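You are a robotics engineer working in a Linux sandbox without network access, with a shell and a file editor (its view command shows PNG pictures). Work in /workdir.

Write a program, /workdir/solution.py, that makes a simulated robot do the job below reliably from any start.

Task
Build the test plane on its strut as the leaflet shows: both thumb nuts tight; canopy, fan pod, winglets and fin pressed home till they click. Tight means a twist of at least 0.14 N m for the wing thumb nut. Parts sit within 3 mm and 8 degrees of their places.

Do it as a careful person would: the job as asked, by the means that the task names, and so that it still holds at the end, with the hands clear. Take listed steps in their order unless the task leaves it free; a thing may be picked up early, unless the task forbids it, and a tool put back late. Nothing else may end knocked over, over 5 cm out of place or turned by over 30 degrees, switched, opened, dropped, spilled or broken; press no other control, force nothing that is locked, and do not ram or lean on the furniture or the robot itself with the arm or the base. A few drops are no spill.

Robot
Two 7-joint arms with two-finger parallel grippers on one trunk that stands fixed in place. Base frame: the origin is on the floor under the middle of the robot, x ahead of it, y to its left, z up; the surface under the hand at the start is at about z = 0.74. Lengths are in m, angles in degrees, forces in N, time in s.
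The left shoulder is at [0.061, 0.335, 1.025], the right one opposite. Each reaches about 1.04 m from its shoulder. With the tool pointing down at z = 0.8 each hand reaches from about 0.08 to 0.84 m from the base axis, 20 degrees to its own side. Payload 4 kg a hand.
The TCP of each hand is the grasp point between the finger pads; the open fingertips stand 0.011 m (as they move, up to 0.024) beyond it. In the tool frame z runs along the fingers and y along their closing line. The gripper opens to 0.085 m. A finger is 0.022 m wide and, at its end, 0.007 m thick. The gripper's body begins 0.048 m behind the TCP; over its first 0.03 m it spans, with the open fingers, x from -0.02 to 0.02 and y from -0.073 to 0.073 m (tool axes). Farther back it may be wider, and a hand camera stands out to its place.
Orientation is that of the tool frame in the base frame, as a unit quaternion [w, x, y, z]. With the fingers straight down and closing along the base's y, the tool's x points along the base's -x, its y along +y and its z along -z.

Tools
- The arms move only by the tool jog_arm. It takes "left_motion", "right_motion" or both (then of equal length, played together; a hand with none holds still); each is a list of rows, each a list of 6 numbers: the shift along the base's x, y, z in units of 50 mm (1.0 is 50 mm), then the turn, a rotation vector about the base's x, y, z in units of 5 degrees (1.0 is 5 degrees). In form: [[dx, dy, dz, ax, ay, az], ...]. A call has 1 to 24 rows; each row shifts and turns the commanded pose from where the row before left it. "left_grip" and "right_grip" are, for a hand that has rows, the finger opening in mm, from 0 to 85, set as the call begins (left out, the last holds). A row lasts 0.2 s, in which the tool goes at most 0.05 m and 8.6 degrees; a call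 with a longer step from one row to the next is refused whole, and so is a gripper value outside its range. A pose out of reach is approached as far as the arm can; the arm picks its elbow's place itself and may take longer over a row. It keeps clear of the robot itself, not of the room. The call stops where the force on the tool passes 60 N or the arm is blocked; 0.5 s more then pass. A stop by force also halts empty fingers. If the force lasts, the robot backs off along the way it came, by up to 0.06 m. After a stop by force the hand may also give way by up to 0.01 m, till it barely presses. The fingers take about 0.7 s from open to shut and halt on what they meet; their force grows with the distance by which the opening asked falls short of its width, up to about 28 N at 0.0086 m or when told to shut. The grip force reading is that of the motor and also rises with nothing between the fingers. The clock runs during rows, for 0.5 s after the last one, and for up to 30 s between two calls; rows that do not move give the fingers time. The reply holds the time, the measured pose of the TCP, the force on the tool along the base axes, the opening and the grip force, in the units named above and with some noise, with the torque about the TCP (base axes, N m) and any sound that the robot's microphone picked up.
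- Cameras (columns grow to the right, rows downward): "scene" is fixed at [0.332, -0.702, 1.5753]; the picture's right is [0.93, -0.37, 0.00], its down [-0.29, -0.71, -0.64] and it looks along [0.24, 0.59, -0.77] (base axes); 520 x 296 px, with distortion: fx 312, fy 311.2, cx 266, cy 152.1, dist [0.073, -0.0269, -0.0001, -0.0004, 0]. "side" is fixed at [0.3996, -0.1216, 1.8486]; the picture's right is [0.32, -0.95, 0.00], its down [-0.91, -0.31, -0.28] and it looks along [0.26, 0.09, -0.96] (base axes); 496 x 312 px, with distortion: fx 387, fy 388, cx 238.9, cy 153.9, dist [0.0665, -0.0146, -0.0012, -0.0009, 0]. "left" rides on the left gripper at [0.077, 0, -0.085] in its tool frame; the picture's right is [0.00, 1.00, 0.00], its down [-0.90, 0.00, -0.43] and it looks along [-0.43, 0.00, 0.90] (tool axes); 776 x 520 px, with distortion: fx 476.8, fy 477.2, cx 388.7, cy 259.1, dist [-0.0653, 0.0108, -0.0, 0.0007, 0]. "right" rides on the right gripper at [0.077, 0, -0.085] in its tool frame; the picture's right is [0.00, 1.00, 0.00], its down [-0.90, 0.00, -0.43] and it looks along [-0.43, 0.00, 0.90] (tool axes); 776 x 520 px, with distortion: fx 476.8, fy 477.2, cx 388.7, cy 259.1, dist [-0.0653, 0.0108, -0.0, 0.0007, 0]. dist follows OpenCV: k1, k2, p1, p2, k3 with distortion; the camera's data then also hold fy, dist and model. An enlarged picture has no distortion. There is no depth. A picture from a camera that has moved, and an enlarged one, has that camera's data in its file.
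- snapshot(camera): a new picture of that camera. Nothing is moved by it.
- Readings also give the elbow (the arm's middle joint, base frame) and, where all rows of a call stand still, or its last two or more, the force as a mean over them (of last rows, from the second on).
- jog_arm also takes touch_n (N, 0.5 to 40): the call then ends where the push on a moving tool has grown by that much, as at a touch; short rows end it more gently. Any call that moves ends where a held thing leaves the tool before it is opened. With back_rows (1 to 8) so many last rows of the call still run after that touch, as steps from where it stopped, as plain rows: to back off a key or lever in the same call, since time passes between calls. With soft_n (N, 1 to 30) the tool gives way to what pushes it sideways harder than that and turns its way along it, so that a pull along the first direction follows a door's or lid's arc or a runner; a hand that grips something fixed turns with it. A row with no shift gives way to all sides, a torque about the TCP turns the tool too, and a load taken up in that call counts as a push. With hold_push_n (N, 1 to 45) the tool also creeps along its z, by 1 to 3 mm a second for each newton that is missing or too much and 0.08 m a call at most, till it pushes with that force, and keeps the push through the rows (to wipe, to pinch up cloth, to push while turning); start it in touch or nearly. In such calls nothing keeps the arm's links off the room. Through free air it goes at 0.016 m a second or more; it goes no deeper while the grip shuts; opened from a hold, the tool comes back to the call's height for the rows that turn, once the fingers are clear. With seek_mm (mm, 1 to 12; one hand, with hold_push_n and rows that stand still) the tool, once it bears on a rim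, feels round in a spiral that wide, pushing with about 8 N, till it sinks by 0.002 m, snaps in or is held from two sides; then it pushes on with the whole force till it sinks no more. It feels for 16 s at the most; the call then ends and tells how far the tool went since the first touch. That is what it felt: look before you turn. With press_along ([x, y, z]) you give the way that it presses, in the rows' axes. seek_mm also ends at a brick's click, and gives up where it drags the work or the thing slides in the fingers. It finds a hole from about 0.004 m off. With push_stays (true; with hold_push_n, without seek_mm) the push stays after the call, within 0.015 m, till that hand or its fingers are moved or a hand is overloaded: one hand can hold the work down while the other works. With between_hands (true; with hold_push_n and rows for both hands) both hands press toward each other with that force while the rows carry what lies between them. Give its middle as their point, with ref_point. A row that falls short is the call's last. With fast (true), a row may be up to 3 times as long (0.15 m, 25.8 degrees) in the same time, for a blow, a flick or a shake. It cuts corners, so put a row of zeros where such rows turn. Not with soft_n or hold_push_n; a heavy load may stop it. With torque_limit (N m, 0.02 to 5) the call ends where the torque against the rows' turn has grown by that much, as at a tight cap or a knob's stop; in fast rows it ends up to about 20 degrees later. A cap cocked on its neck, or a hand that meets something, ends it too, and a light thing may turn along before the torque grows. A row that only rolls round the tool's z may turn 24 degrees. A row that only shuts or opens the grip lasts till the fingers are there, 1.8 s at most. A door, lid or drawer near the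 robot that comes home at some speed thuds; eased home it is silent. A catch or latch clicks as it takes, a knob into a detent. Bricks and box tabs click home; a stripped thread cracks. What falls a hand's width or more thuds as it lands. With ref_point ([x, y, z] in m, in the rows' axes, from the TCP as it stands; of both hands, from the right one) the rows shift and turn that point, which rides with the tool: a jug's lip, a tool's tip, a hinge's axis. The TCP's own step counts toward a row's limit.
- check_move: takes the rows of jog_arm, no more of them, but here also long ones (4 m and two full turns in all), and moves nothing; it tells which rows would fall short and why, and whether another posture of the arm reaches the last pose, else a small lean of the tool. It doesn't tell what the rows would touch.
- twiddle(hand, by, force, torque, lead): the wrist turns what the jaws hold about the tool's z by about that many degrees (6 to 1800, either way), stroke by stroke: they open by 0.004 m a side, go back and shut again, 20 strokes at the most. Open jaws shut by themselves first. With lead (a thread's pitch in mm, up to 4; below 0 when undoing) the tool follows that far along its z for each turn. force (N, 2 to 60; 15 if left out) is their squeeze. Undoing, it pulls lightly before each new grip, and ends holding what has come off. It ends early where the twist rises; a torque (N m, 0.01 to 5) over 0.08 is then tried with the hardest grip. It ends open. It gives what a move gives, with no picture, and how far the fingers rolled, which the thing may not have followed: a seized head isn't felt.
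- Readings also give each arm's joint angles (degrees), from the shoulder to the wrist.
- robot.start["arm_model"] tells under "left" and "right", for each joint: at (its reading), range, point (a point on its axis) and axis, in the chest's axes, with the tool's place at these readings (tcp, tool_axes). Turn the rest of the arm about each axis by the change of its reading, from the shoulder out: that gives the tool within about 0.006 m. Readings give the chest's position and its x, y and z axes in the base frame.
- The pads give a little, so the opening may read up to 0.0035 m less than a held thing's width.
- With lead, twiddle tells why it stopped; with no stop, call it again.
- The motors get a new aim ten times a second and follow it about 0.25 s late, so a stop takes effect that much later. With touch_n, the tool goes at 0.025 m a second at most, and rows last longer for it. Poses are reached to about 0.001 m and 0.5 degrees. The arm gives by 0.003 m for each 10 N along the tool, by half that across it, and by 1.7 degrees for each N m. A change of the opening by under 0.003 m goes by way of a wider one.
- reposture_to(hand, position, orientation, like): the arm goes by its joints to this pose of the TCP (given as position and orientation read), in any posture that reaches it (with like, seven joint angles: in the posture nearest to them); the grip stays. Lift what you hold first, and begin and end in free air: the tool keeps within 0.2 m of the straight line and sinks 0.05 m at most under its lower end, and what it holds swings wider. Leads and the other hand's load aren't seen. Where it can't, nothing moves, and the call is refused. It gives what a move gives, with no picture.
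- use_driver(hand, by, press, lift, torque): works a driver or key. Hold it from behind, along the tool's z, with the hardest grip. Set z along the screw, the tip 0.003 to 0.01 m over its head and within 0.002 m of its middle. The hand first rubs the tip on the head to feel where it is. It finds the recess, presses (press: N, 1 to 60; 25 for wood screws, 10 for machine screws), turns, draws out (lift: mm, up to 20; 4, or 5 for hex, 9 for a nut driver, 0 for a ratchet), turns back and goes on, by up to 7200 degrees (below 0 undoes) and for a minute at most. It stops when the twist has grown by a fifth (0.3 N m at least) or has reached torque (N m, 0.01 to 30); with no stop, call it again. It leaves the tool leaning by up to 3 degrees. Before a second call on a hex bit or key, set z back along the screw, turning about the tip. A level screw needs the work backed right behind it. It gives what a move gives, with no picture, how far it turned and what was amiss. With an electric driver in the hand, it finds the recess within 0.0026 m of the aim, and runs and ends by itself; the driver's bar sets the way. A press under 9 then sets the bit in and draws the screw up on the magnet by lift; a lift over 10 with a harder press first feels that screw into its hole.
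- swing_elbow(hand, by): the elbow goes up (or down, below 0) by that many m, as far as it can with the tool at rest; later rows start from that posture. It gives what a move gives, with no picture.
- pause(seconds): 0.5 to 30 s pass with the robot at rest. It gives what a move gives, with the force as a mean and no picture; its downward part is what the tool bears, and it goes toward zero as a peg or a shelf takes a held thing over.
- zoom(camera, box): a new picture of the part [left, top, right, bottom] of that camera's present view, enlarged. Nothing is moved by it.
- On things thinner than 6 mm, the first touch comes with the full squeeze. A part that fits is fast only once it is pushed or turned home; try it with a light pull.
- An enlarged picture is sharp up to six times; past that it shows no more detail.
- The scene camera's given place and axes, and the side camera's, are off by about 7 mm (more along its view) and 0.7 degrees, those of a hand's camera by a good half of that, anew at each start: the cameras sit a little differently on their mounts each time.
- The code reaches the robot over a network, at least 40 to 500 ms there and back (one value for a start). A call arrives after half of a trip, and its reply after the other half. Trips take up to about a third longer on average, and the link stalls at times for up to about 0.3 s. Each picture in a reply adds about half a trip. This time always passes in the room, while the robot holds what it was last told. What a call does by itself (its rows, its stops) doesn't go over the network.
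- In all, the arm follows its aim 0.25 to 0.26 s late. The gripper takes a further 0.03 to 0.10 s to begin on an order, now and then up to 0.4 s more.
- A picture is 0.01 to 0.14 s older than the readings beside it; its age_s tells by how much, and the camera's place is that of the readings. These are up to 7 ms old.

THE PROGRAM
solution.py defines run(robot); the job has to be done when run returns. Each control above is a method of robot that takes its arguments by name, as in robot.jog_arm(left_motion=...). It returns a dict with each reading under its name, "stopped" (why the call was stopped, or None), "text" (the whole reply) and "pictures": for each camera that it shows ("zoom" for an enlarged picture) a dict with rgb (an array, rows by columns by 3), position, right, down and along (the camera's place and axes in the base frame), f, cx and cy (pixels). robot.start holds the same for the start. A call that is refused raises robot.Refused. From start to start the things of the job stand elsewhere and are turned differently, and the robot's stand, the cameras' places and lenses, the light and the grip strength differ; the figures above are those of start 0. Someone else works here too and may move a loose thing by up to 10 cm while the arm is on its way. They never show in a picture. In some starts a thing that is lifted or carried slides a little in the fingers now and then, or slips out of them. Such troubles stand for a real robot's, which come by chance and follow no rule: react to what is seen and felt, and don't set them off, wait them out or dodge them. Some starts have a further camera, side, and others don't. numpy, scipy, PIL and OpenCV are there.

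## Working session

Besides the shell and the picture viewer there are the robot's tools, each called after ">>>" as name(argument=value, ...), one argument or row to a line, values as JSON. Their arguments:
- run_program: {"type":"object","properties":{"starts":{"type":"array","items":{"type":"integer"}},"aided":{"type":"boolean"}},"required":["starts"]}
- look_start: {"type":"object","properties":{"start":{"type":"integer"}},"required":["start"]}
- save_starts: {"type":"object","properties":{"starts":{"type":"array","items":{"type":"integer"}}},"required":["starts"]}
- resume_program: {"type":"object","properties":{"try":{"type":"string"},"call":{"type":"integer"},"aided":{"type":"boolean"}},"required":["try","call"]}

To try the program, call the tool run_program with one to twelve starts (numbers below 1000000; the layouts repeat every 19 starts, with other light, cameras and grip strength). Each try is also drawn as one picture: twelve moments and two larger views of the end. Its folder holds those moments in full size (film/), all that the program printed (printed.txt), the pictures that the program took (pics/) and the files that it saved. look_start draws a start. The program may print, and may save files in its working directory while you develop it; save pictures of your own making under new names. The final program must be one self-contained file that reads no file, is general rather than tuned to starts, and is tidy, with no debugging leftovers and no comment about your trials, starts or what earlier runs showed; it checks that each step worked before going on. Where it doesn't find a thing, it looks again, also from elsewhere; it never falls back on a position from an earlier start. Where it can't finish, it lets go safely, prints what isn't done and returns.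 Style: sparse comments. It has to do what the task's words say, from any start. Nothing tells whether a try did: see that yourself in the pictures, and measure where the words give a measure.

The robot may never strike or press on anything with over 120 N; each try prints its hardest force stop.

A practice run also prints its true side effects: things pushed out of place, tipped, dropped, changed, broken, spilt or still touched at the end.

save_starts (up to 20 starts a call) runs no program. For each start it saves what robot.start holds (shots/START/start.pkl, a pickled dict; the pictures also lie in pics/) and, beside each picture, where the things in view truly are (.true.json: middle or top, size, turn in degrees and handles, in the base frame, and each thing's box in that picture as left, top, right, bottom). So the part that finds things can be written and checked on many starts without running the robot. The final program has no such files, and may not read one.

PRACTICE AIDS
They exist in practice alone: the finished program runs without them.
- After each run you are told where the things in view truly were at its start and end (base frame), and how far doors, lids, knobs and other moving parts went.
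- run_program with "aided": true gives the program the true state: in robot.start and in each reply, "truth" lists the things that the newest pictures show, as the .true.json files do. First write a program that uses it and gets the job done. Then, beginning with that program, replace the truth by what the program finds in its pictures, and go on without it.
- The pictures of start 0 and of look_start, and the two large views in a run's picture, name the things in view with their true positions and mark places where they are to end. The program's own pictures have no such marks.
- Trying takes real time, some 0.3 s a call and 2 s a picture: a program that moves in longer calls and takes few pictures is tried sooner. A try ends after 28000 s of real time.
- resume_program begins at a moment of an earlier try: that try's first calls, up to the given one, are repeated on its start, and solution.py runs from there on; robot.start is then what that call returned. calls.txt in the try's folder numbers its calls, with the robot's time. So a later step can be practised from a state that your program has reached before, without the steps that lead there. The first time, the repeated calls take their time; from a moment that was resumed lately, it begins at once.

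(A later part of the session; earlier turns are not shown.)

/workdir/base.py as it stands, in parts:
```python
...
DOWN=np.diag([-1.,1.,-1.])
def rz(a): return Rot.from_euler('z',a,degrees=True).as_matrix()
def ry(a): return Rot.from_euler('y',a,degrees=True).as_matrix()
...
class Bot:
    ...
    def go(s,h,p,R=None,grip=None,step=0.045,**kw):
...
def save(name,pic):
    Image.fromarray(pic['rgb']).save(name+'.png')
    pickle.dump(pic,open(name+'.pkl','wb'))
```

View /workdir/pics/leaf_0.png

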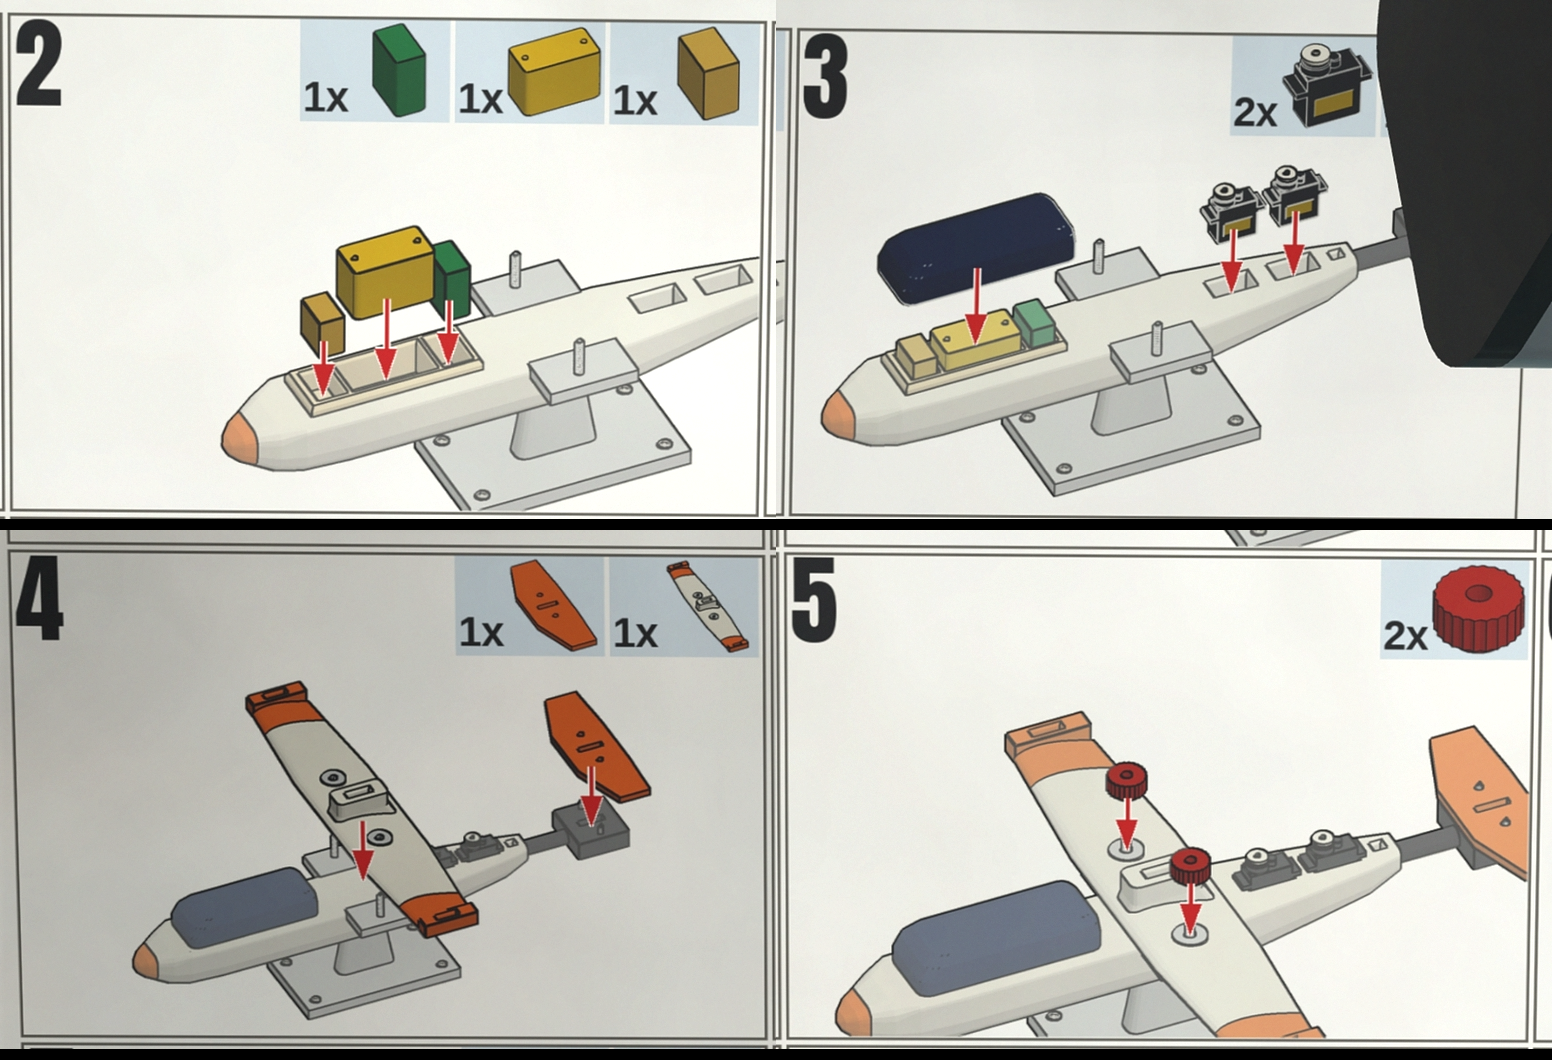

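View /workdir/pics/leaf_1.png

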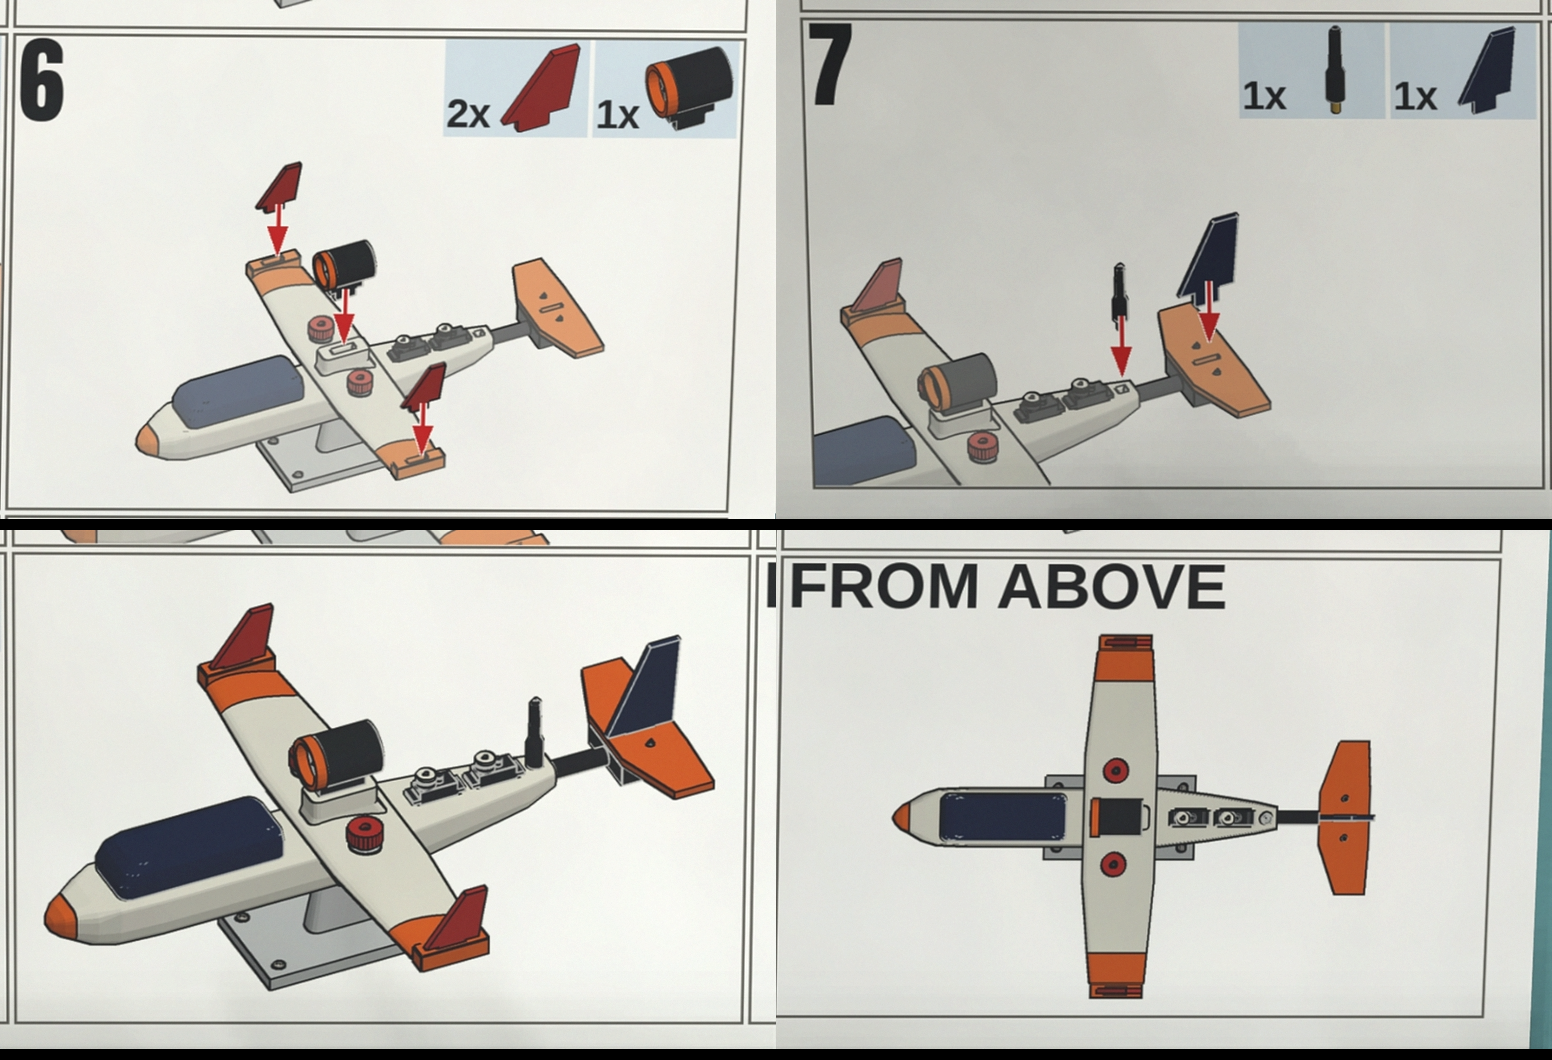

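```bash
cd /workdir; cat >> base.py <<'E'
CAMP=np.array([0.077,0,-0.085])
def campose(target,dist,yaw=0,pitch=0):
    """tool pose whose camera looks at target; pitch 0 = straight down, 25.4 = tool straight down"""
    R=rz(yaw)@ry(25.4-pitch)@DOWN
    al=R@np.array([-0.429,0,0.903])
    return np.array(target)-dist*al-R@CAMP,R
def shot(b,h,name,zoom=None):
    r=b.r.snapshot(camera=h) if zoom is None else b.r.zoom(camera=h,box=zoom)
    pic=r['pictures'][h if zoom is None else 'zoom']
    pic['tcp']=b.last[h+'_position']; pic['quat']=b.last[h+'_orientation']; pic['truth']=r.get('truth')
    save(name,pic); return pic
E
cat > explore1.py <<'E'
def run(robot):
    b=Bot(robot)
    b.go('right',[0.40,-0.55,1.1])
    def view(h,name,t,d,yaw,pitch,z=None):
        p,R=campose(t,d,yaw,pitch)
        r=b.go(h,p,R)
        print(name,np.round(p,3),r[h+'_position'],r['stopped'],r[h+'_joint angles'])
        shot(b,h,name,z)
    view('left','f_top',[0.675,-0.02,0.81],0.30,0,0)
    view('left','f_nose',[0.675,0.06,0.81],0.19,0,0)
    view('left','f_mid',[0.675,-0.03,0.81],0.19,0,0)
    view('left','f_tail',[0.675,-0.15,0.81],0.19,0,0)
    view('left','f_tail2',[0.675,-0.15,0.81],0.19,0,45)
    view('left','f_mid2',[0.675,-0.03,0.81],0.19,0,45)
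    view('left','f_nose2',[0.675,0.06,0.81],0.19,0,45)
    view('left','f_side',[0.675,-0.02,0.80],0.32,0,65)
    view('left','wing',[0.518,0.138,0.75],0.28,-100,0)
    view('left','tailplane',[0.559,0.302,0.745],0.19,-66,0)
E
cat base.py explore1.py > solution.py
```

```text
(no output)
```

>>> run_program(
  starts=[0],
  aided=true,
)

```text
start 0: the program ran to its end; ended at 38 s after 21 calls; force stops 0; side effects: none; picture: runs/005_start0/film.png
truly, at the start (base frame, m): nose weight middle [0.581, -0.482, 0.751], turned 27.0 degrees; flight battery middle [0.765, -0.431, 0.755], turned -153.0 degrees; receiver middle [0.858, -0.317, 0.755], turned -164.0 degrees; tail servo middle [0.728, -0.216, 0.755], turned 81.0 degrees; tail servo middle [0.529, -0.204, 0.755], turned -107.0 degrees; main wing middle [0.518, 0.138, 0.752], turned -100.0 degrees; tailplane middle [0.559, 0.302, 0.742], turned -66.0 degrees; aerial middle [0.765, -0.285, 0.776], turned -90.0 degrees; canopy middle [0.795, 0.069, 0.752], turned -122.0 degrees; fan pod middle [0.726, -0.134, 0.763], turned 46.0 degrees; tail fin middle [0.635, -0.287, 0.779], turned -90.0 degrees; wing thumb nut middle [0.589, 0.039, 0.746], turned 69.0 degrees; wing thumb nut middle [0.566, -0.365, 0.746], turned -115.0 degrees; winglet middle [0.68, -0.288, 0.77], turned -90.0 degrees; winglet middle [0.723, -0.288, 0.77], turned -90.0 degrees
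truly, at the end (base frame, m): nose weight middle [0.581, -0.482, 0.751], turned 27.0 degrees; flight battery middle [0.765, -0.431, 0.755], turned -153.0 degrees; receiver middle [0.858, -0.317, 0.755], turned -164.0 degrees; tail servo middle [0.728, -0.216, 0.755], turned 81.0 degrees; tail servo middle [0.529, -0.204, 0.755], turned -107.0 degrees; main wing middle [0.518, 0.138, 0.752], turned -100.0 degrees; tailplane middle [0.559, 0.302, 0.742], turned -66.0 degrees; aerial middle [0.765, -0.285, 0.776], turned -90.0 degrees; canopy middle [0.795, 0.069, 0.752], turned -122.0 degrees; fan pod middle [0.726, -0.134, 0.763], turned 46.0 degrees; tail fin middle [0.635, -0.287, 0.779], turned -90.0 degrees; wing thumb nut middle [0.589, 0.039, 0.746], turned 69.0 degrees; wing thumb nut middle [0.566, -0.365, 0.746], turned -115.0 degrees; winglet middle [0.68, -0.288, 0.77], turned -90.0 degrees; winglet middle [0.723, -0.288, 0.77], turned -90.0 degrees; sensor board middle [0.6, -0.715, 0.761], turned -90.0 degrees
f_top [ 0.708 -0.02   1.   ] [0.609, 0.0413, 1.0119] None [24.7, 63.0, -7.8, 8.8, 1.9, 118.0, 151.9]
f_nose [0.708 0.06  0.89 ] [0.6096, 0.1218, 0.9014] None [15.3, 53.6, -9.2, 49.8, 3.3, 87.1, 158.0]
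f_mid [ 0.708 -0.03   0.89 ] [0.6085, 0.0312, 0.9021] None [23.6, 60.4, -9.6, 35.3, 3.2, 94.3, 150.8]
f_tail [ 0.708 -0.15   0.89 ] [0.6085, -0.0457, 0.9009] None [31.6, 75.5, -8.9, 1.2, 2.7, 112.3, 146.3]
f_tail2 [ 0.642 -0.15   0.89 ] [0.5414, -0.0461, 0.9021] None [59.6, 36.4, 14.0, 95.4, 35.5, 30.6, 102.3]
f_mid2 [ 0.642 -0.03   0.89 ] [0.5418, 0.0743, 0.9017] None [53.1, 28.2, 18.8, 112.6, 43.4, 17.1, 102.4]
f_nose2 [0.642 0.06  0.89 ] [0.5419, 0.1643, 0.903] None [44.8, 23.5, 22.0, 121.6, 49.4, 8.0, 105.8]
f_side [ 0.499 -0.02   0.919] [0.399, 0.0827, 0.9308] None [37.7, 30.7, -43.1, 138.5, 96.5, 71.3, 23.3]
wing [0.512 0.105 0.92 ] [0.4126, 0.2105, 0.9325] None [73.7, 30.1, 67.9, 109.3, 160.1, -60.1, 101.5]
tailplane [0.572 0.272 0.825] [0.4732, 0.3749, 0.8371] None [39.2, 46.5, 62.3, 107.1, 142.9, -55.4, 103.9]
```

```bash
cd /workdir; cat > mont.py <<'E'
import sys
from PIL import Image, ImageDraw
out=sys.argv[1]; cols=int(sys.argv[2]); sc=float(sys.argv[3]); fs=sys.argv[4:]
ims=[Image.open(f).convert('RGB') for f in fs]
W=int(max(i.width for i in ims)*sc); H=int(max(i.height for i in ims)*sc)
im=Image.new('RGB',(W*cols,H*((len(fs)+cols-1)//cols)))
for n,(a,f) in enumerate(zip(ims,fs)):
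    a=a.resize((int(a.width*sc),int(a.height*sc)),Image.LANCZOS)
    ImageDraw.Draw(a).text((3,3),f.split('/')[-1],fill=(255,255,0))
    im.paste(a,(n%cols*W,n//cols*H))
im.save(out)
E
cd runs/005_start0; python3 ../../mont.py ../../pics/m.png 2 1 f_nose.png f_tail.png f_tail2.png f_side.png
```

```text
(no output)
```

View /workdir/pics/m.png

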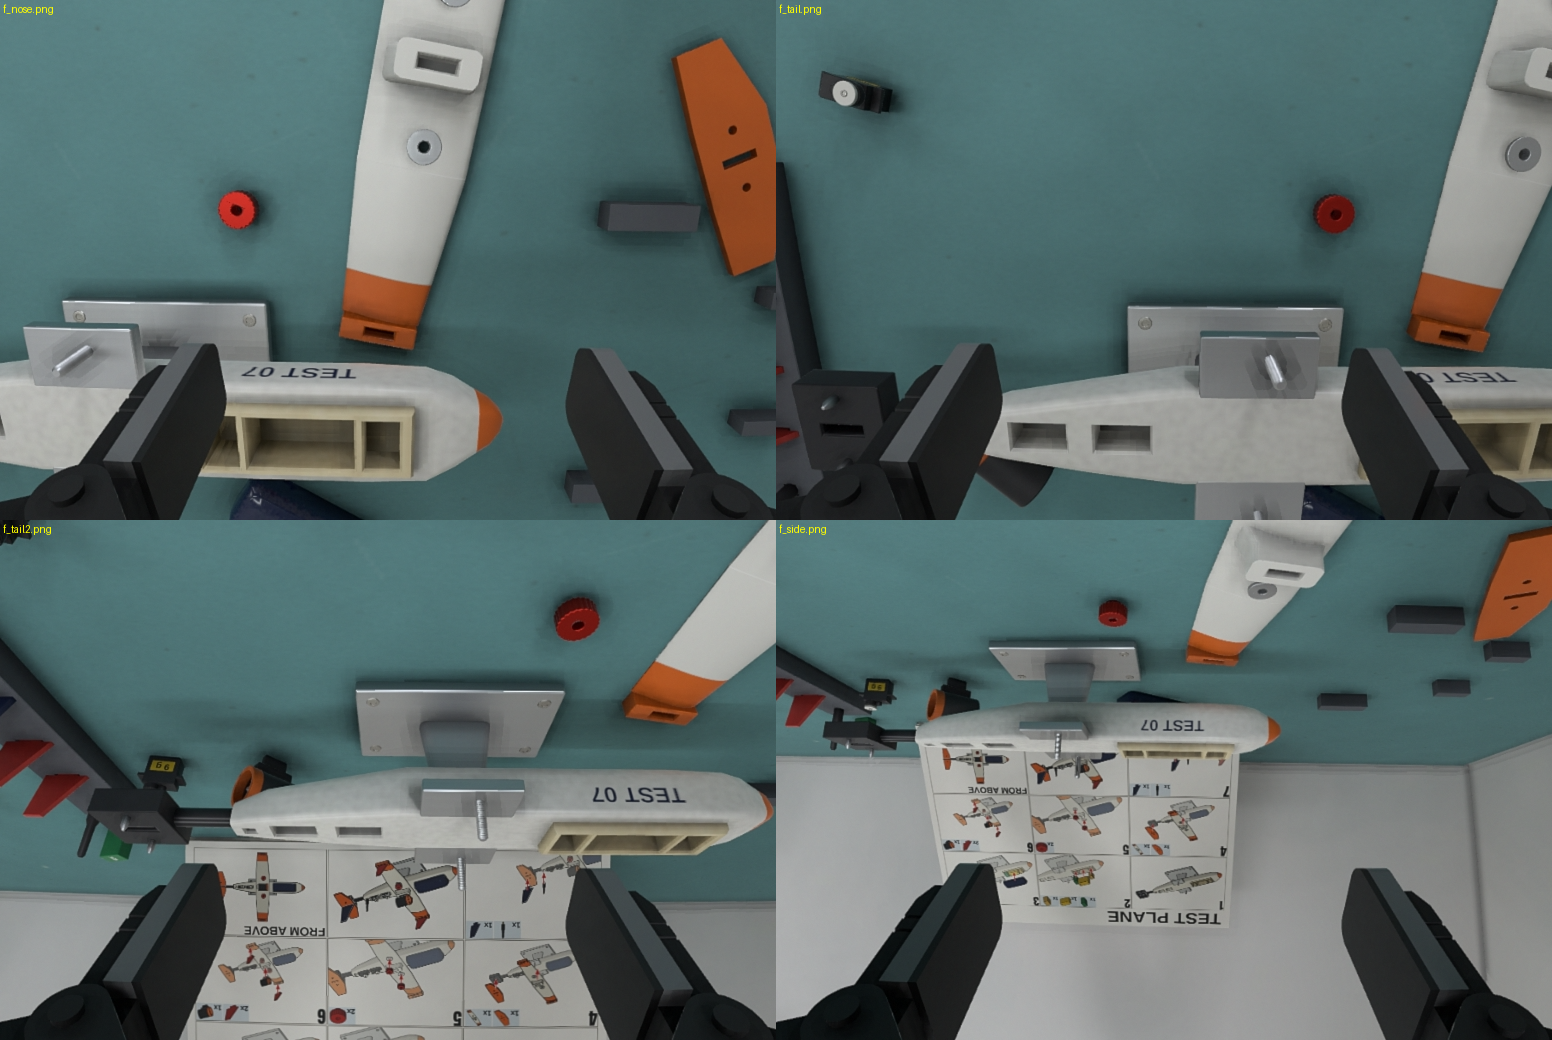

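```bash
cd /workdir; cat > kin.py <<'E'
import numpy as np
from scipy.spatial.transform import Rotation as Rot
def skew(v): return np.array([[0,-v[2],v[1]],[v[2],0,-v[0]],[-v[1],v[0],0]])
class Chain:
    def __init__(s,start,h):
        m=start['arm_model'][h]
        c=np.array(start['chest position']); A=np.array(start['chest axes']).T
        s.q0=np.radians(m['at']); s.lim=np.radians(m['range'])
        s.pt=np.array(m['point'])@A.T+c; s.ax=np.array(m['axis'])@A.T
        s.ax/=np.linalg.norm(s.ax,axis=1)[:,None]
        s.tcp=A@np.array(m['tcp'])+c; s.R0=A@np.array(m['tool_axes']).T
        s.K=[skew(a) for a in s.ax]; s.K2=[k@k for k in s.K]
    def fk(s,q):
        R=np.eye(3); t=np.zeros(3); P=np.zeros((7,3)); A=np.zeros((7,3))
        for i in range(7):
            P[i]=R@s.pt[i]+t; A[i]=R@s.ax[i]
            a=q[i]-s.q0[i]
            Ri=np.eye(3)+np.sin(a)*s.K[i]+(1-np.cos(a))*s.K2[i]
            t=t+R@(s.pt[i]-Ri@s.pt[i]); R=R@Ri
        return R@s.tcp+t,R@s.R0,P,A
    def ik(s,p,R,q,it=60,margin=0):
        q=np.array(q,float); lo=s.lim[:,0]+margin; hi=s.lim[:,1]-margin
        for _ in range(it):
            t,Rt,P,A=s.fk(q)
            e=np.r_[p-t,0.3*Rot.from_matrix(R@Rt.T).as_rotvec()]
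            if np.linalg.norm(e)<1e-4: break
            J=np.r_[np.cross(A,t-P).T,0.3*A.T]
            for k in range(3):
                d=J.T@np.linalg.solve(J@J.T+1e-4*np.eye(6),e)
                out=((q<=lo)&(d<0))|((q>=hi)&(d>0))
                if not out.any(): break
                J[:,out]=0
            d*=min(1,0.4/np.abs(d).max())
            q=np.clip(q+d,lo,hi)
        return q,np.linalg.norm(e)
E
cat > t1.py <<'E'
import pickle,numpy as np
from kin import *
from base import *
d=pickle.load(open('shots/0/start.pkl','rb'))
c=Chain(d,'left')
for q,p in [([29.6, 50.4, -20.5, 40.5, 33.2, 73.0, 135.1],[0.7005, -0.0416, 1.0202]),([24.7, 63.0, -7.8, 8.8, 1.9, 118.0, 151.9],[0.609, 0.0413, 1.0119]),([31.6, 75.5, -8.9, 1.2, 2.7, 112.3, 146.3],[0.6085, -0.0457, 0.9009]),([73.7, 30.1, 67.9, 109.3, 160.1, -60.1, 101.5],[0.4126, 0.2105, 0.9325])]:
    t,R,P,A=c.fk(np.radians(q)); print(np.round((t-p)*1000,1), np.linalg.norm(P[5]-P[1]))
for s in range(19):
    d=pickle.load(open(f'shots/{s}/start.pkl','rb'))
    print(s,d['left_joint angles'],d['right_joint angles'],d['arm_model']['left']['point'][0],d['arm_model']['right']['point'][0])
E
python3 t1.py
```

```text
[-0.2  0.5  0.4] 0.6900255933610474
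[0.2 0.7 0.1] 0.733028065801205
[-0.1  0.2 -0.6] 0.735163809578169
[0.4 0.2 0.2] 0.43814203826349973
0 [11.9, 35.2, -29.0, 66.0, 16.3, 82.6, 141.5] [46.8, 23.2, 81.7, 83.7, -22.9, 92.5, -146.9] [0.06, 0.33, -0.1284] [0.06, -0.33, -0.1284]
1 [-17.1, 21.9, -59.3, 85.3, 18.8, 83.4, 137.4] [131.9, -45.3, 79.1, 92.4, 44.6, 96.0, 128.7] [0.06, 0.33, -0.1284] [0.06, -0.33, -0.1284]
2 [22.5, 8.6, 41.0, 86.2, -5.6, 87.3, -161.6] [45.0, 18.9, -0.4, 71.6, 0.1, 89.5, 134.7] [0.06, 0.33, -0.1284] [0.06, -0.33, -0.1284]
3 [34.5, 19.6, -12.7, 88.0, 4.4, 72.9, 132.2] [-53.3, 34.4, -89.9, 91.9, 34.4, 88.3, 142.2] [0.06, 0.33, -0.1284] [0.06, -0.33, -0.1284]
4 [3.1, 24.3, -41.1, 81.2, 15.9, 80.4, 135.8] [31.2, 28.7, 57.7, 80.9, -24.1, 83.3, -154.0] [0.06, 0.33, -0.1284] [0.06, -0.33, -0.1284]
5 [-0.7, 15.4, -33.8, 79.3, 8.5, 87.7, 147.5] [-11.3, 27.6, -45.2, 76.9, 19.3, 83.3, 147.2] [0.06, 0.33, -0.1284] [0.06, -0.33, -0.1284]
6 [20.8, 23.4, -19.4, 73.0, 7.6, 84.9, 140.5] [15.7, 30.3, 56.3, 77.3, -25.0, 85.2, -141.2] [0.06, 0.33, -0.1284] [0.06, -0.33, -0.1284]
7 [30.7, 22.0, -21.7, 83.1, 8.2, 76.5, 127.2] [-49.5, 25.7, -80.7, 80.5, 25.4, 94.5, 152.0] [0.06, 0.33, -0.1284] [0.06, -0.33, -0.1284]
8 [-4.4, 9.0, -27.0, 89.5, 4.1, 82.5, 157.2] [-40.3, 4.9, 3.1, 94.8, -0.3, 80.3, -136.6] [0.06, 0.33, -0.1284] [0.06, -0.33, -0.1284]
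9 [28.8, 22.5, 55.0, 76.6, -18.3, 90.0, -156.0] [13.2, 19.8, -24.8, 71.6, 8.2, 90.3, 143.4] [0.06, 0.33, -0.1284] [0.06, -0.33, -0.1284]
10 [1.2, 23.8, -42.6, 81.4, 16.1, 80.9, 136.1] [-34.1, 33.9, -78.1, 80.5, 33.1, 91.4, 139.2] [0.06, 0.33, -0.1284] [0.06, -0.33, -0.1284]
11 [16.4, 21.6, -22.2, 76.0, 8.0, 83.9, 141.9] [-39.6, 33.0, -75.4, 91.2, 32.2, 81.1, 141.2] [0.06, 0.33, -0.1284] [0.06, -0.33, -0.1284]
12 [-41.3, 26.8, -88.8, 88.7, 26.8, 90.6, 132.9] [-13.5, 15.2, -47.1, 82.5, 11.1, 87.0, 146.9] [0.06, 0.33, -0.1284] [0.06, -0.33, -0.1284]
13 [0.7, 30.2, -34.8, 73.6, 16.9, 81.3, 145.6] [-43.1, 17.4, -77.5, 89.3, 17.1, 86.8, 145.2] [0.06, 0.33, -0.1284] [0.06, -0.33, -0.1284]
14 [-4.6, 15.6, -38.5, 79.2, 9.6, 88.5, 146.9] [-37.4, 31.1, -73.6, 87.0, 29.9, 84.1, 143.1] [0.06, 0.33, -0.1284] [0.06, -0.33, -0.1284]
15 [11.8, 20.4, -27.4, 71.4, 9.2, 90.3, 142.3] [36.8, 28.7, 72.2, 86.1, -27.4, 85.0, -144.3] [0.06, 0.33, -0.1284] [0.06, -0.33, -0.1284]
16 [5.4, 19.6, -33.3, 76.8, 10.6, 86.6, 142.2] [49.0, 22.8, 78.7, 86.9, -22.4, 88.5, -150.5] [0.06, 0.33, -0.1284] [0.06, -0.33, -0.1284]
17 [24.3, 39.0, -19.2, 49.4, 11.9, 93.2, 141.3] [15.9, 21.1, 54.4, 75.8, -17.0, 91.4, -143.8] [0.06, 0.33, -0.1284] [0.06, -0.33, -0.1284]
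18 [24.8, 37.0, -14.5, 45.8, 8.7, 97.9, 144.7] [35.4, 27.1, 68.7, 87.5, -25.3, 82.6, -145.6] [0.06, 0.33, -0.1284] [0.06, -0.33, -0.1284]
```

```bash
cd /workdir; cat > base.py <<'E'
import numpy as np, cv2, os, sys, pickle, time
from scipy.spatial.transform import Rotation as Rot
from PIL import Image
DOWN=np.diag([-1.,1.,-1.])
def rz(a): return Rot.from_euler('z',a,degrees=True).as_matrix()
def ry(a): return Rot.from_euler('y',a,degrees=True).as_matrix()
def rx(a): return Rot.from_euler('x',a,degrees=True).as_matrix()
def qmat(q): return Rot.from_quat([q[1],q[2],q[3],q[0]]).as_matrix()
def mquat(R): q=Rot.from_matrix(R).as_quat(); return [q[3],q[0],q[1],q[2]]
class Bot:
    def __init__(s,robot):
        s.r=robot; s.last=robot.start
    def P(s,h): return np.array(s.last[h+'_position'])
    def R(s,h): return qmat(s.last[h+'_orientation'])
    def rows(s,h,p,R,step=0.045):
        d=np.array(p,float)-s.P(h); w=Rot.from_matrix(R@s.R(h).T).as_rotvec(degrees=True)
        n=int(max(1,np.ceil(np.linalg.norm(d)/step),np.ceil(np.linalg.norm(w)/8)))
        return [list(d/n/0.05)+list(w/n/5)]*n
    def go(s,h,p,R=None,grip=None,step=0.045,still=0,**kw):
        R=s.R(h) if R is None else R
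        rows=s.rows(h,p,R,step)+[[0]*6]*still
        while rows:
            a={h+'_motion':rows[:24]}; rows=rows[24:]
            if grip is not None: a[h+'_grip']=grip
            s.last=s.r.jog_arm(**a,**kw)
            if s.last['stopped']: break
        return s.last
    def reach(s,h,p,R):
        r=s.r.check_move(**{h+'_motion':s.rows(h,p,R)[:24]})
        print('  check:',r['text'].replace('\n',' | '))
        if 'short' not in r['text'] or 'no row' in r['text'].lower(): return s.go(h,p,R,still=2)
        try:
            s.last=s.r.reposture_to(hand=h,position=[float(v) for v in p],orientation=mquat(R))
        except s.r.Refused as e: print('  refused',e); return None
        return s.go(h,p,R,still=2)
def save(name,pic):
    Image.fromarray(pic['rgb']).save(name+'.png')
    pickle.dump(pic,open(name+'.pkl','wb'))
CAMP=np.array([0.077,0,-0.085])
def campose(target,dist,yaw=0,pitch=25.4):
    """tool pose whose camera looks at target; pitch 0 = straight down, 25.4 = tool straight down"""
    R=rz(yaw)@ry(25.4-pitch)@DOWN
    al=R@np.array([-0.429,0,0.903])
    return np.array(target)-dist*al-R@CAMP,R
def shot(b,h,name,zoom=None):
    r=b.r.snapshot(camera=h) if zoom is None else b.r.zoom(camera=h,box=zoom)
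    pic=r['pictures'][h if zoom is None else 'zoom']
    pic['tcp']=b.last[h+'_position']; pic['quat']=b.last[h+'_orientation']; pic['truth']=r.get('truth'); pic['hand']=h
    save(name,pic); return pic
E
cat > explore1.py <<'E'
def run(robot):
    b=Bot(robot)
    b.go('right',[0.40,-0.55,1.1])
    def view(h,name,t,d,yaw,pitch,z=None):
        p,R=campose(t,d,yaw,pitch)
        r=b.reach(h,p,R)
        if r is None: return
        print(name,np.round((r[h+'_position']-p)*1000,1),r['stopped'],r[h+'_joint angles'])
        shot(b,h,name,z)
    for i,(yaw,pitch,d) in enumerate([(0,25,0.3),(0,50,0.3),(-45,35,0.25),(-90,25,0.25),(-90,45,0.3),(-135,25,0.25),(-90,10,0.25),(-45,15,0.22),(0,35,0.22),(30,35,0.25)]):
        view('left',f'cl{i}',[0.675,0.04,0.81],d,yaw,pitch)
    b.go('left',[0.45,0.4,1.1],DOWN)
    for i,(yaw,pitch,d) in enumerate([(0,25,0.3),(0,50,0.3),(45,35,0.25),(90,25,0.25),(90,45,0.3),(135,25,0.25),(90,10,0.25),(45,15,0.22),(0,35,0.22),(-30,35,0.25)]):
        view('right',f'cr{i}',[0.675,-0.10,0.81],d,yaw,pitch)
E
cat base.py explore1.py > solution.py
```

```text
(no output)
```

>>> run_program(
  starts=[0],
  aided=true,
)

```text
start 0: the program ran to its end; ended at 124 s after 64 calls; force stops 0; side effects: none; picture: runs/006_start0/film.png
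truly, at the start (base frame, m): nose weight middle [0.581, -0.482, 0.751], turned 27.0 degrees; flight battery middle [0.765, -0.431, 0.755], turned -153.0 degrees; receiver middle [0.858, -0.317, 0.755], turned -164.0 degrees; tail servo middle [0.728, -0.216, 0.755], turned 81.0 degrees; tail servo middle [0.529, -0.204, 0.755], turned -107.0 degrees; main wing middle [0.518, 0.138, 0.752], turned -100.0 degrees; tailplane middle [0.559, 0.302, 0.742], turned -66.0 degrees; aerial middle [0.765, -0.285, 0.776], turned -90.0 degrees; canopy middle [0.795, 0.069, 0.752], turned -122.0 degrees; fan pod middle [0.726, -0.134, 0.763], turned 46.0 degrees; tail fin middle [0.635, -0.287, 0.779], turned -90.0 degrees; wing thumb nut middle [0.589, 0.039, 0.746], turned 69.0 degrees; wing thumb nut middle [0.566, -0.365, 0.746], turned -115.0 degrees; winglet middle [0.68, -0.288, 0.77], turned -90.0 degrees; winglet middle [0.723, -0.288, 0.77], turned -90.0 degrees
truly, at the end (base frame, m): nose weight middle [0.581, -0.482, 0.751], turned 27.0 degrees; flight battery middle [0.765, -0.431, 0.755], turned -153.0 degrees; receiver middle [0.858, -0.317, 0.755], turned -164.0 degrees; tail servo middle [0.728, -0.216, 0.755], turned 81.0 degrees; tail servo middle [0.529, -0.204, 0.755], turned -107.0 degrees; main wing middle [0.518, 0.138, 0.752], turned -100.0 degrees; tailplane middle [0.559, 0.302, 0.742], turned -66.0 degrees; aerial middle [0.765, -0.285, 0.776], turned -90.0 degrees; canopy middle [0.795, 0.069, 0.752], turned -122.0 degrees; fan pod middle [0.726, -0.134, 0.763], turned 46.0 degrees; tail fin middle [0.635, -0.287, 0.779], turned -90.0 degrees; wing thumb nut middle [0.589, 0.039, 0.746], turned 69.0 degrees; wing thumb nut middle [0.566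, -0.365, 0.746], turned -115.0 degrees; winglet middle [0.68, -0.288, 0.77], turned -90.0 degrees; winglet middle [0.723, -0.288, 0.77], turned -90.0 degrees; leaflet middle [0.963, -0.044, 0.873], turned -89.0 degrees
heck: every row is in reach
cl5 [-0.2 -0.1 -0.5] None [21.0, 65.4, -17.9, 14.9, 16.9, 100.3, -70.8]
  check: left hand would fall short: row 4, 5, 6 (row 4: joint 4 at its end (1 is at the shoulder); short by 0.004 m and 4.0 degrees; no clear posture reaches the last pose from here; it does with the tool turned by [-11.0, -10.0, -3.0] degrees about the base axes)
  refused it found no way there; nothing moved
  check: left hand would fall short: row 5, 7, 9, 11 (row 5: joint 4 at its end (1 is at the shoulder); short by 0.002 m and 3.0 degrees; no clear posture reaches the last pose from here; it does with the tool turned by [0.0, -30.0, -4.0] degrees about the base axes)
  refused it found no way there; nothing moved
  check: every row is in reach
cl8 [ 0.4 -0.4  0.4] None [57.2, 63.3, 80.5, 63.1, -62.8, 84.5, -175.2]
  check: left hand would fall short: row 1, 2, 3, 4 (row 1: joint 7 at its end (1 is at the shoulder); short by 0.006 m and 5.0 degrees; another posture of the arm reaches the last pose)
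cl9 [ 0.5 -0.8 -0.3] None [32.2, 49.2, -2.1, 50.2, 10.3, 76.8, 114.5]
  check: every row is in reach
cr0 [-0.6  2.8 -1.5] None [46.2, 58.8, 80.9, 50.0, -60.1, 103.5, -175.2]
  check: every row is in reach
cr1 [ 1.  -1.4 -0.4] None [80.4, 55.7, 95.3, 101.8, -65.4, 65.0, -155.3]
  check: every row is in reach
cr2 [-0.1  0.7  0.3] None [47.5, 54.1, 72.9, 71.4, -59.4, 83.5, -116.9]
  check: every row is in reach
cr3 [-0.7 -0.8 -0.2] None [36.4, 59.9, 64.6, 43.5, -51.5, 96.1, -87.6]
  check: every row is in reach
cr4 [1.2 0.1 0.5] None [22.4, 54.1, 57.6, 54.1, -61.4, 96.4, -70.1]
  check: every row is in reach
cr5 [-0.1 -0.   0. ] None [31.5, 61.8, 58.9, 33.1, -49.5, 98.2, -48.3]
  check: every row is in reach
cr6 [-0.5 -0.5  0.1] None [35.0, 67.8, 66.0, 16.9, -45.4, 109.0, -104.8]
  check: right hand would fall short: row 4 (row 4: joint 4, 6 at its end (1 is at the shoulder); short by 0.003 m and 4.0 degrees; no clear posture reaches the last pose from here; it does with the tool turned by [11.0, -11.0, 0.0] degrees about the base axes)
cr7 [-1.9 -1.1 -0.7] None [24.7, 73.3, 112.3, 2.4, -107.3, 116.7, -155.7]
  check: every row is in reach
cr8 [-0.7  0.   1. ] None [56.0, 70.8, 98.2, 70.8, -76.9, 94.3, -162.6]
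  check: right hand would fall short: row 2, 3, 4 (row 2: joint 7 at its end (1 is at the shoulder); short by 0.004 m and 4.0 degrees; another posture of the arm reaches the last pose)
cr9 [-0.   0.1 -0. ] None [36.8, 44.0, 18.2, 61.8, -4.8, 69.8, 127.6]
```

```bash
cd /workdir; python3 -c "import cv2,scipy,numpy;print(cv2.__version__,scipy.__version__,numpy.__version__)"; cat > cal1.py <<'E'
import pickle,glob,sys,numpy as np,cv2,itertools
from scipy.optimize import least_squares
from scipy.spatial.transform import Rotation as Rot
from base import qmat
def K(p): return np.array([[p['f'],0,p['cx']],[0,p.get('fy',p['f']),p['cy']],[0,0,1]])
def Rc(p):
    M=np.array([p['right'],p['down'],p['along']]).T; u,s,vt=np.linalg.svd(M); return u@vt
def calib(pics,verbose=True):
    sift=cv2.SIFT_create(1500,enable_precise_upscale=True)
    F=[]
    for p in pics:
        g=cv2.cvtColor(p['rgb'],cv2.COLOR_RGB2GRAY)
        m=np.full(g.shape,255,np.uint8); m[335:,:235]=0; m[335:,555:]=0
        k,d=sift.detectAndCompute(g,m)
        uv=np.array([a.pt for a in k]); 
        n=cv2.undistortPoints(uv[:,None],K(p),np.array(p['dist']))[:,0]
        F.append((np.c_[n,np.ones(len(n))],d))
    M=[]
    for i,j in itertools.combinations(range(len(pics)),2):
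        ms=cv2.BFMatcher().knnMatch(F[i][1],F[j][1],k=2)
        g=[(a.queryIdx,a.trainIdx) for a,b in ms if a.distance<0.7*b.distance]
        if len(g)>5:
            g=np.array(g); M.append((i,j,F[i][0][g[:,0]],F[j][0][g[:,1]]))
    R0=[Rc(p) for p in pics]; P0=[np.array(p['position']) for p in pics]
    def res(x,split=False):
        dR=Rot.from_rotvec(x[3:6]).as_matrix(); out=[]
        for i,j,a,b in M:
            Ri=R0[i]@dR; Rj=R0[j]@dR; t=(P0[j]+R0[j]@x[:3])-(P0[i]+R0[i]@x[:3])
            s=np.array([1+x[6],1+x[6],1]) if len(x)>6 else 1
            A=(a*s)@Ri.T; B=(b*s)@Rj.T
            e=np.einsum('ij,ij->i',np.cross(t,A),B)
            ga=(np.cross(B,t)@Ri)[:,:2]; gb=(np.cross(t,A)@Rj)[:,:2]
            out.append(477*e/np.sqrt((ga**2).sum(1)+(gb**2).sum(1)))
        return out if split else np.concatenate(out)
    for n in (6,7):
        x=np.zeros(n)
        for sc in (5,2,0.7,0.3): x=least_squares(res,x,loss='cauchy',f_scale=sc,x_scale=0.001).x
        r=res(x); print(np.round(x[:3]*1000,2),np.round(np.degrees(x[3:6]),3),x[6:],len(r),np.median(np.abs(r)),np.median(np.abs(res(x*0))))
        if n==6: xx=x
    if verbose: print([(i,j,len(r),round(float(np.median(r)),2)) for (i,j,_,_),r in zip(M,res(xx,True)) if len(r)>25])
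    return xx
if __name__=='__main__':
  for h in 'lr':
    pics=[pickle.load(open(f,'rb')) for f in sorted(glob.glob(f'runs/006_start0/c{h}*.pkl'))]
    for p in pics[:4]:
        Rt=qmat(p['quat']); print(np.round(Rt.T@(p['position']-np.array(p['tcp'])),4), np.round(Rot.from_matrix(Rt.T@Rc(p)).as_euler('zyx',degrees=True),2))
    x=calib(pics); np.save(f'cal0_{h}.npy',x)
    calib(pics[::2],False); calib(pics[1::2],False)
E
python3 cal1.py
```

```text
4.12.0 1.16.1 2.3.5
[ 0.0772  0.0005 -0.0845] [ 89.96 -25.43   0.  ]
[ 0.0774  0.0006 -0.0845] [ 8.994e+01 -2.537e+01 -1.000e-02]
[ 0.0773 -0.0006 -0.0847] [ 8.995e+01 -2.537e+01 -4.000e-02]
[ 0.077  -0.0008 -0.0841] [ 8.992e+01 -2.548e+01  5.000e-02]
[-0.2  -0.48  4.98] [ 0.122 -0.653 -0.568] [] 1574 0.3305054252352847 4.325685564947822
[   2886.73   -1372.51 -282984.44] [ -0.152  -0.633 -23.724] [-1.00000013] 1574 0.00027224851645806577 4.325685564947822
[(0, 1, 80, -0.1), (0, 2, 84, 0.09), (0, 3, 34, 0.08), (0, 4, 67, 0.08), (0, 6, 117, -0.01), (0, 7, 89, 0.14), (1, 2, 71, -0.3), (1, 3, 40, 0.33), (1, 4, 72, -0.2), (1, 6, 110, -0.08), (1, 7, 62, 0.09), (2, 3, 43, 0.24), (2, 4, 63, -0.07), (2, 6, 87, -0.05), (2, 7, 64, -0.35), (3, 4, 71, 0.0), (3, 5, 32, -0.06), (3, 6, 39, 0.02), (3, 7, 29, 0.09), (4, 6, 74, -0.08), (4, 7, 65, 0.03), (5, 6, 26, 1.35), (6, 7, 79, 0.1)]
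[-0.68  0.57  3.26] [ 0.23  -0.629 -0.487] [] 492 0.18912146244548786 3.335456235006526
[   4342.61    3103.1  -380570.88] [ 0.436 -0.674  5.241] [-1.0000006] 492 0.0001755618577178661 3.335456235006526
[-8.89 -1.8  44.55] [ 0.439  1.76  -5.437] [] 192 2.1918645097252965 7.741044624772566
[   1591.89    6099.99 -112462.45] [ 2.729 -1.785 37.145] [-1.00000021] 192 2.435943596676671e-05 7.741044624772566
[ 0.0761 -0.0001 -0.0845] [ 8.994e+01 -2.541e+01  1.000e-02]
[ 0.0768  0.0004 -0.0839] [ 9.000e+01 -2.542e+01  2.000e-02]
[ 0.0765 -0.     -0.0842] [ 8.998e+01 -2.536e+01  1.000e-02]
[ 0.0764 -0.0003 -0.0848] [ 9.002e+01 -2.543e+01  1.000e-02]
[-0.71  0.14  7.11] [-0.062 -0.428 -0.373] [] 2946 0.3425628340473359 3.694149923187647
[-0.71  0.17  7.2 ] [-0.055 -0.429 -0.373] [0.00063508] 2946 0.34195361993148443 3.694149923187647
[(0, 1, 115, 0.03), (0, 2, 92, -0.23), (0, 3, 72, 0.08), (0, 4, 113, -0.05), (0, 5, 32, 0.15), (0, 6, 79, -0.11), (0, 7, 28, -0.49), (0, 8, 166, 0.09), (0, 9, 85, 0.03), (1, 2, 94, 0.01), (1, 3, 63, 0.17), (1, 4, 97, -0.0), (1, 5, 31, 0.21), (1, 6, 60, 0.0), (1, 8, 150, -0.01), (1, 9, 96, -0.25), (2, 3, 96, 0.07), (2, 4, 97, 0.12), (2, 5, 40, 0.16), (2, 6, 54, -0.23), (2, 7, 28, -0.69), (2, 8, 101, -0.22), (2, 9, 51, -0.45), (3, 4, 107, -0.07), (3, 5, 65, -0.04), (3, 6, 113, 0.12), (3, 7, 35, 0.64), (3, 8, 90, 0.12), (3, 9, 26, 0.09), (4, 5, 32, 0.03), (4, 6, 72, 0.04), (4, 8, 100, 0.03), (4, 9, 36, -0.17), (5, 6, 50, 0.02), (5, 8, 40, 0.05), (6, 7, 45, 0.12), (6, 8, 75, -0.02), (6, 9, 31, -0.06), (7, 8, 30, -0.26), (8, 9, 84, -0.11)]
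[-0.96  0.23  5.65] [-0.056 -0.388 -0.44 ] [] 949 0.26694937595973584 3.721762837408531
[-0.98  0.28  5.86] [-0.045 -0.386 -0.439] [0.00096848] 949 0.26666444206066026 3.721762837408531
[-1.35  0.92 12.57] [-0.145 -0.281 -0.57 ] [] 374 0.7934501637834235 4.375863584165852
[  -8289.33  -27926.65 -245885.49] [-4.173  5.978 77.022] [-0.99999921] 374 0.00023207023068564948 4.375863584165852
```

```bash
cd /workdir; cat > explore1.py <<'E'
def run(robot):
    b=Bot(robot)
    def rel(tag,h='right'):
        r=robot.snapshot(camera=h); p=r['pictures'][h]
        Rt=b.R(h)
        print(tag,b.last['t'],b.P(h),b.last[h+'_orientation'],p['position'],np.round(Rt.T@(p['position']-b.P(h))*1000,2),b.last[h+'_ft_force'],b.last[h+'_moment'])
    rel('start')
    for t,yaw in [([0.6,-0.3,0.95],0),([0.6,-0.3,0.95],90),([0.7,-0.2,0.9],90),([0.5,-0.5,0.9],180)]:
        b.go('right',t,rz(yaw)@DOWN); rel('after')
        for k in range(3):
            b.last=robot.pause(seconds=0.5+k); rel('pause')
        b.go('right',t,rz(yaw)@DOWN); rel('corr')
        b.go('right',t,rz(yaw)@DOWN); rel('corr')
    for g in (85,60,40,20,10,0):
        b.last=robot.jog_arm(right_motion=[[0]*6]*4,right_grip=g); print(b.last['right_grip_width'],b.last['right_grasp_force'])
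        shot(b,'right',f'g{g}')
    print(b.last['text'])
E
cat base.py explore1.py > solution.py
```

```text
(no output)
```

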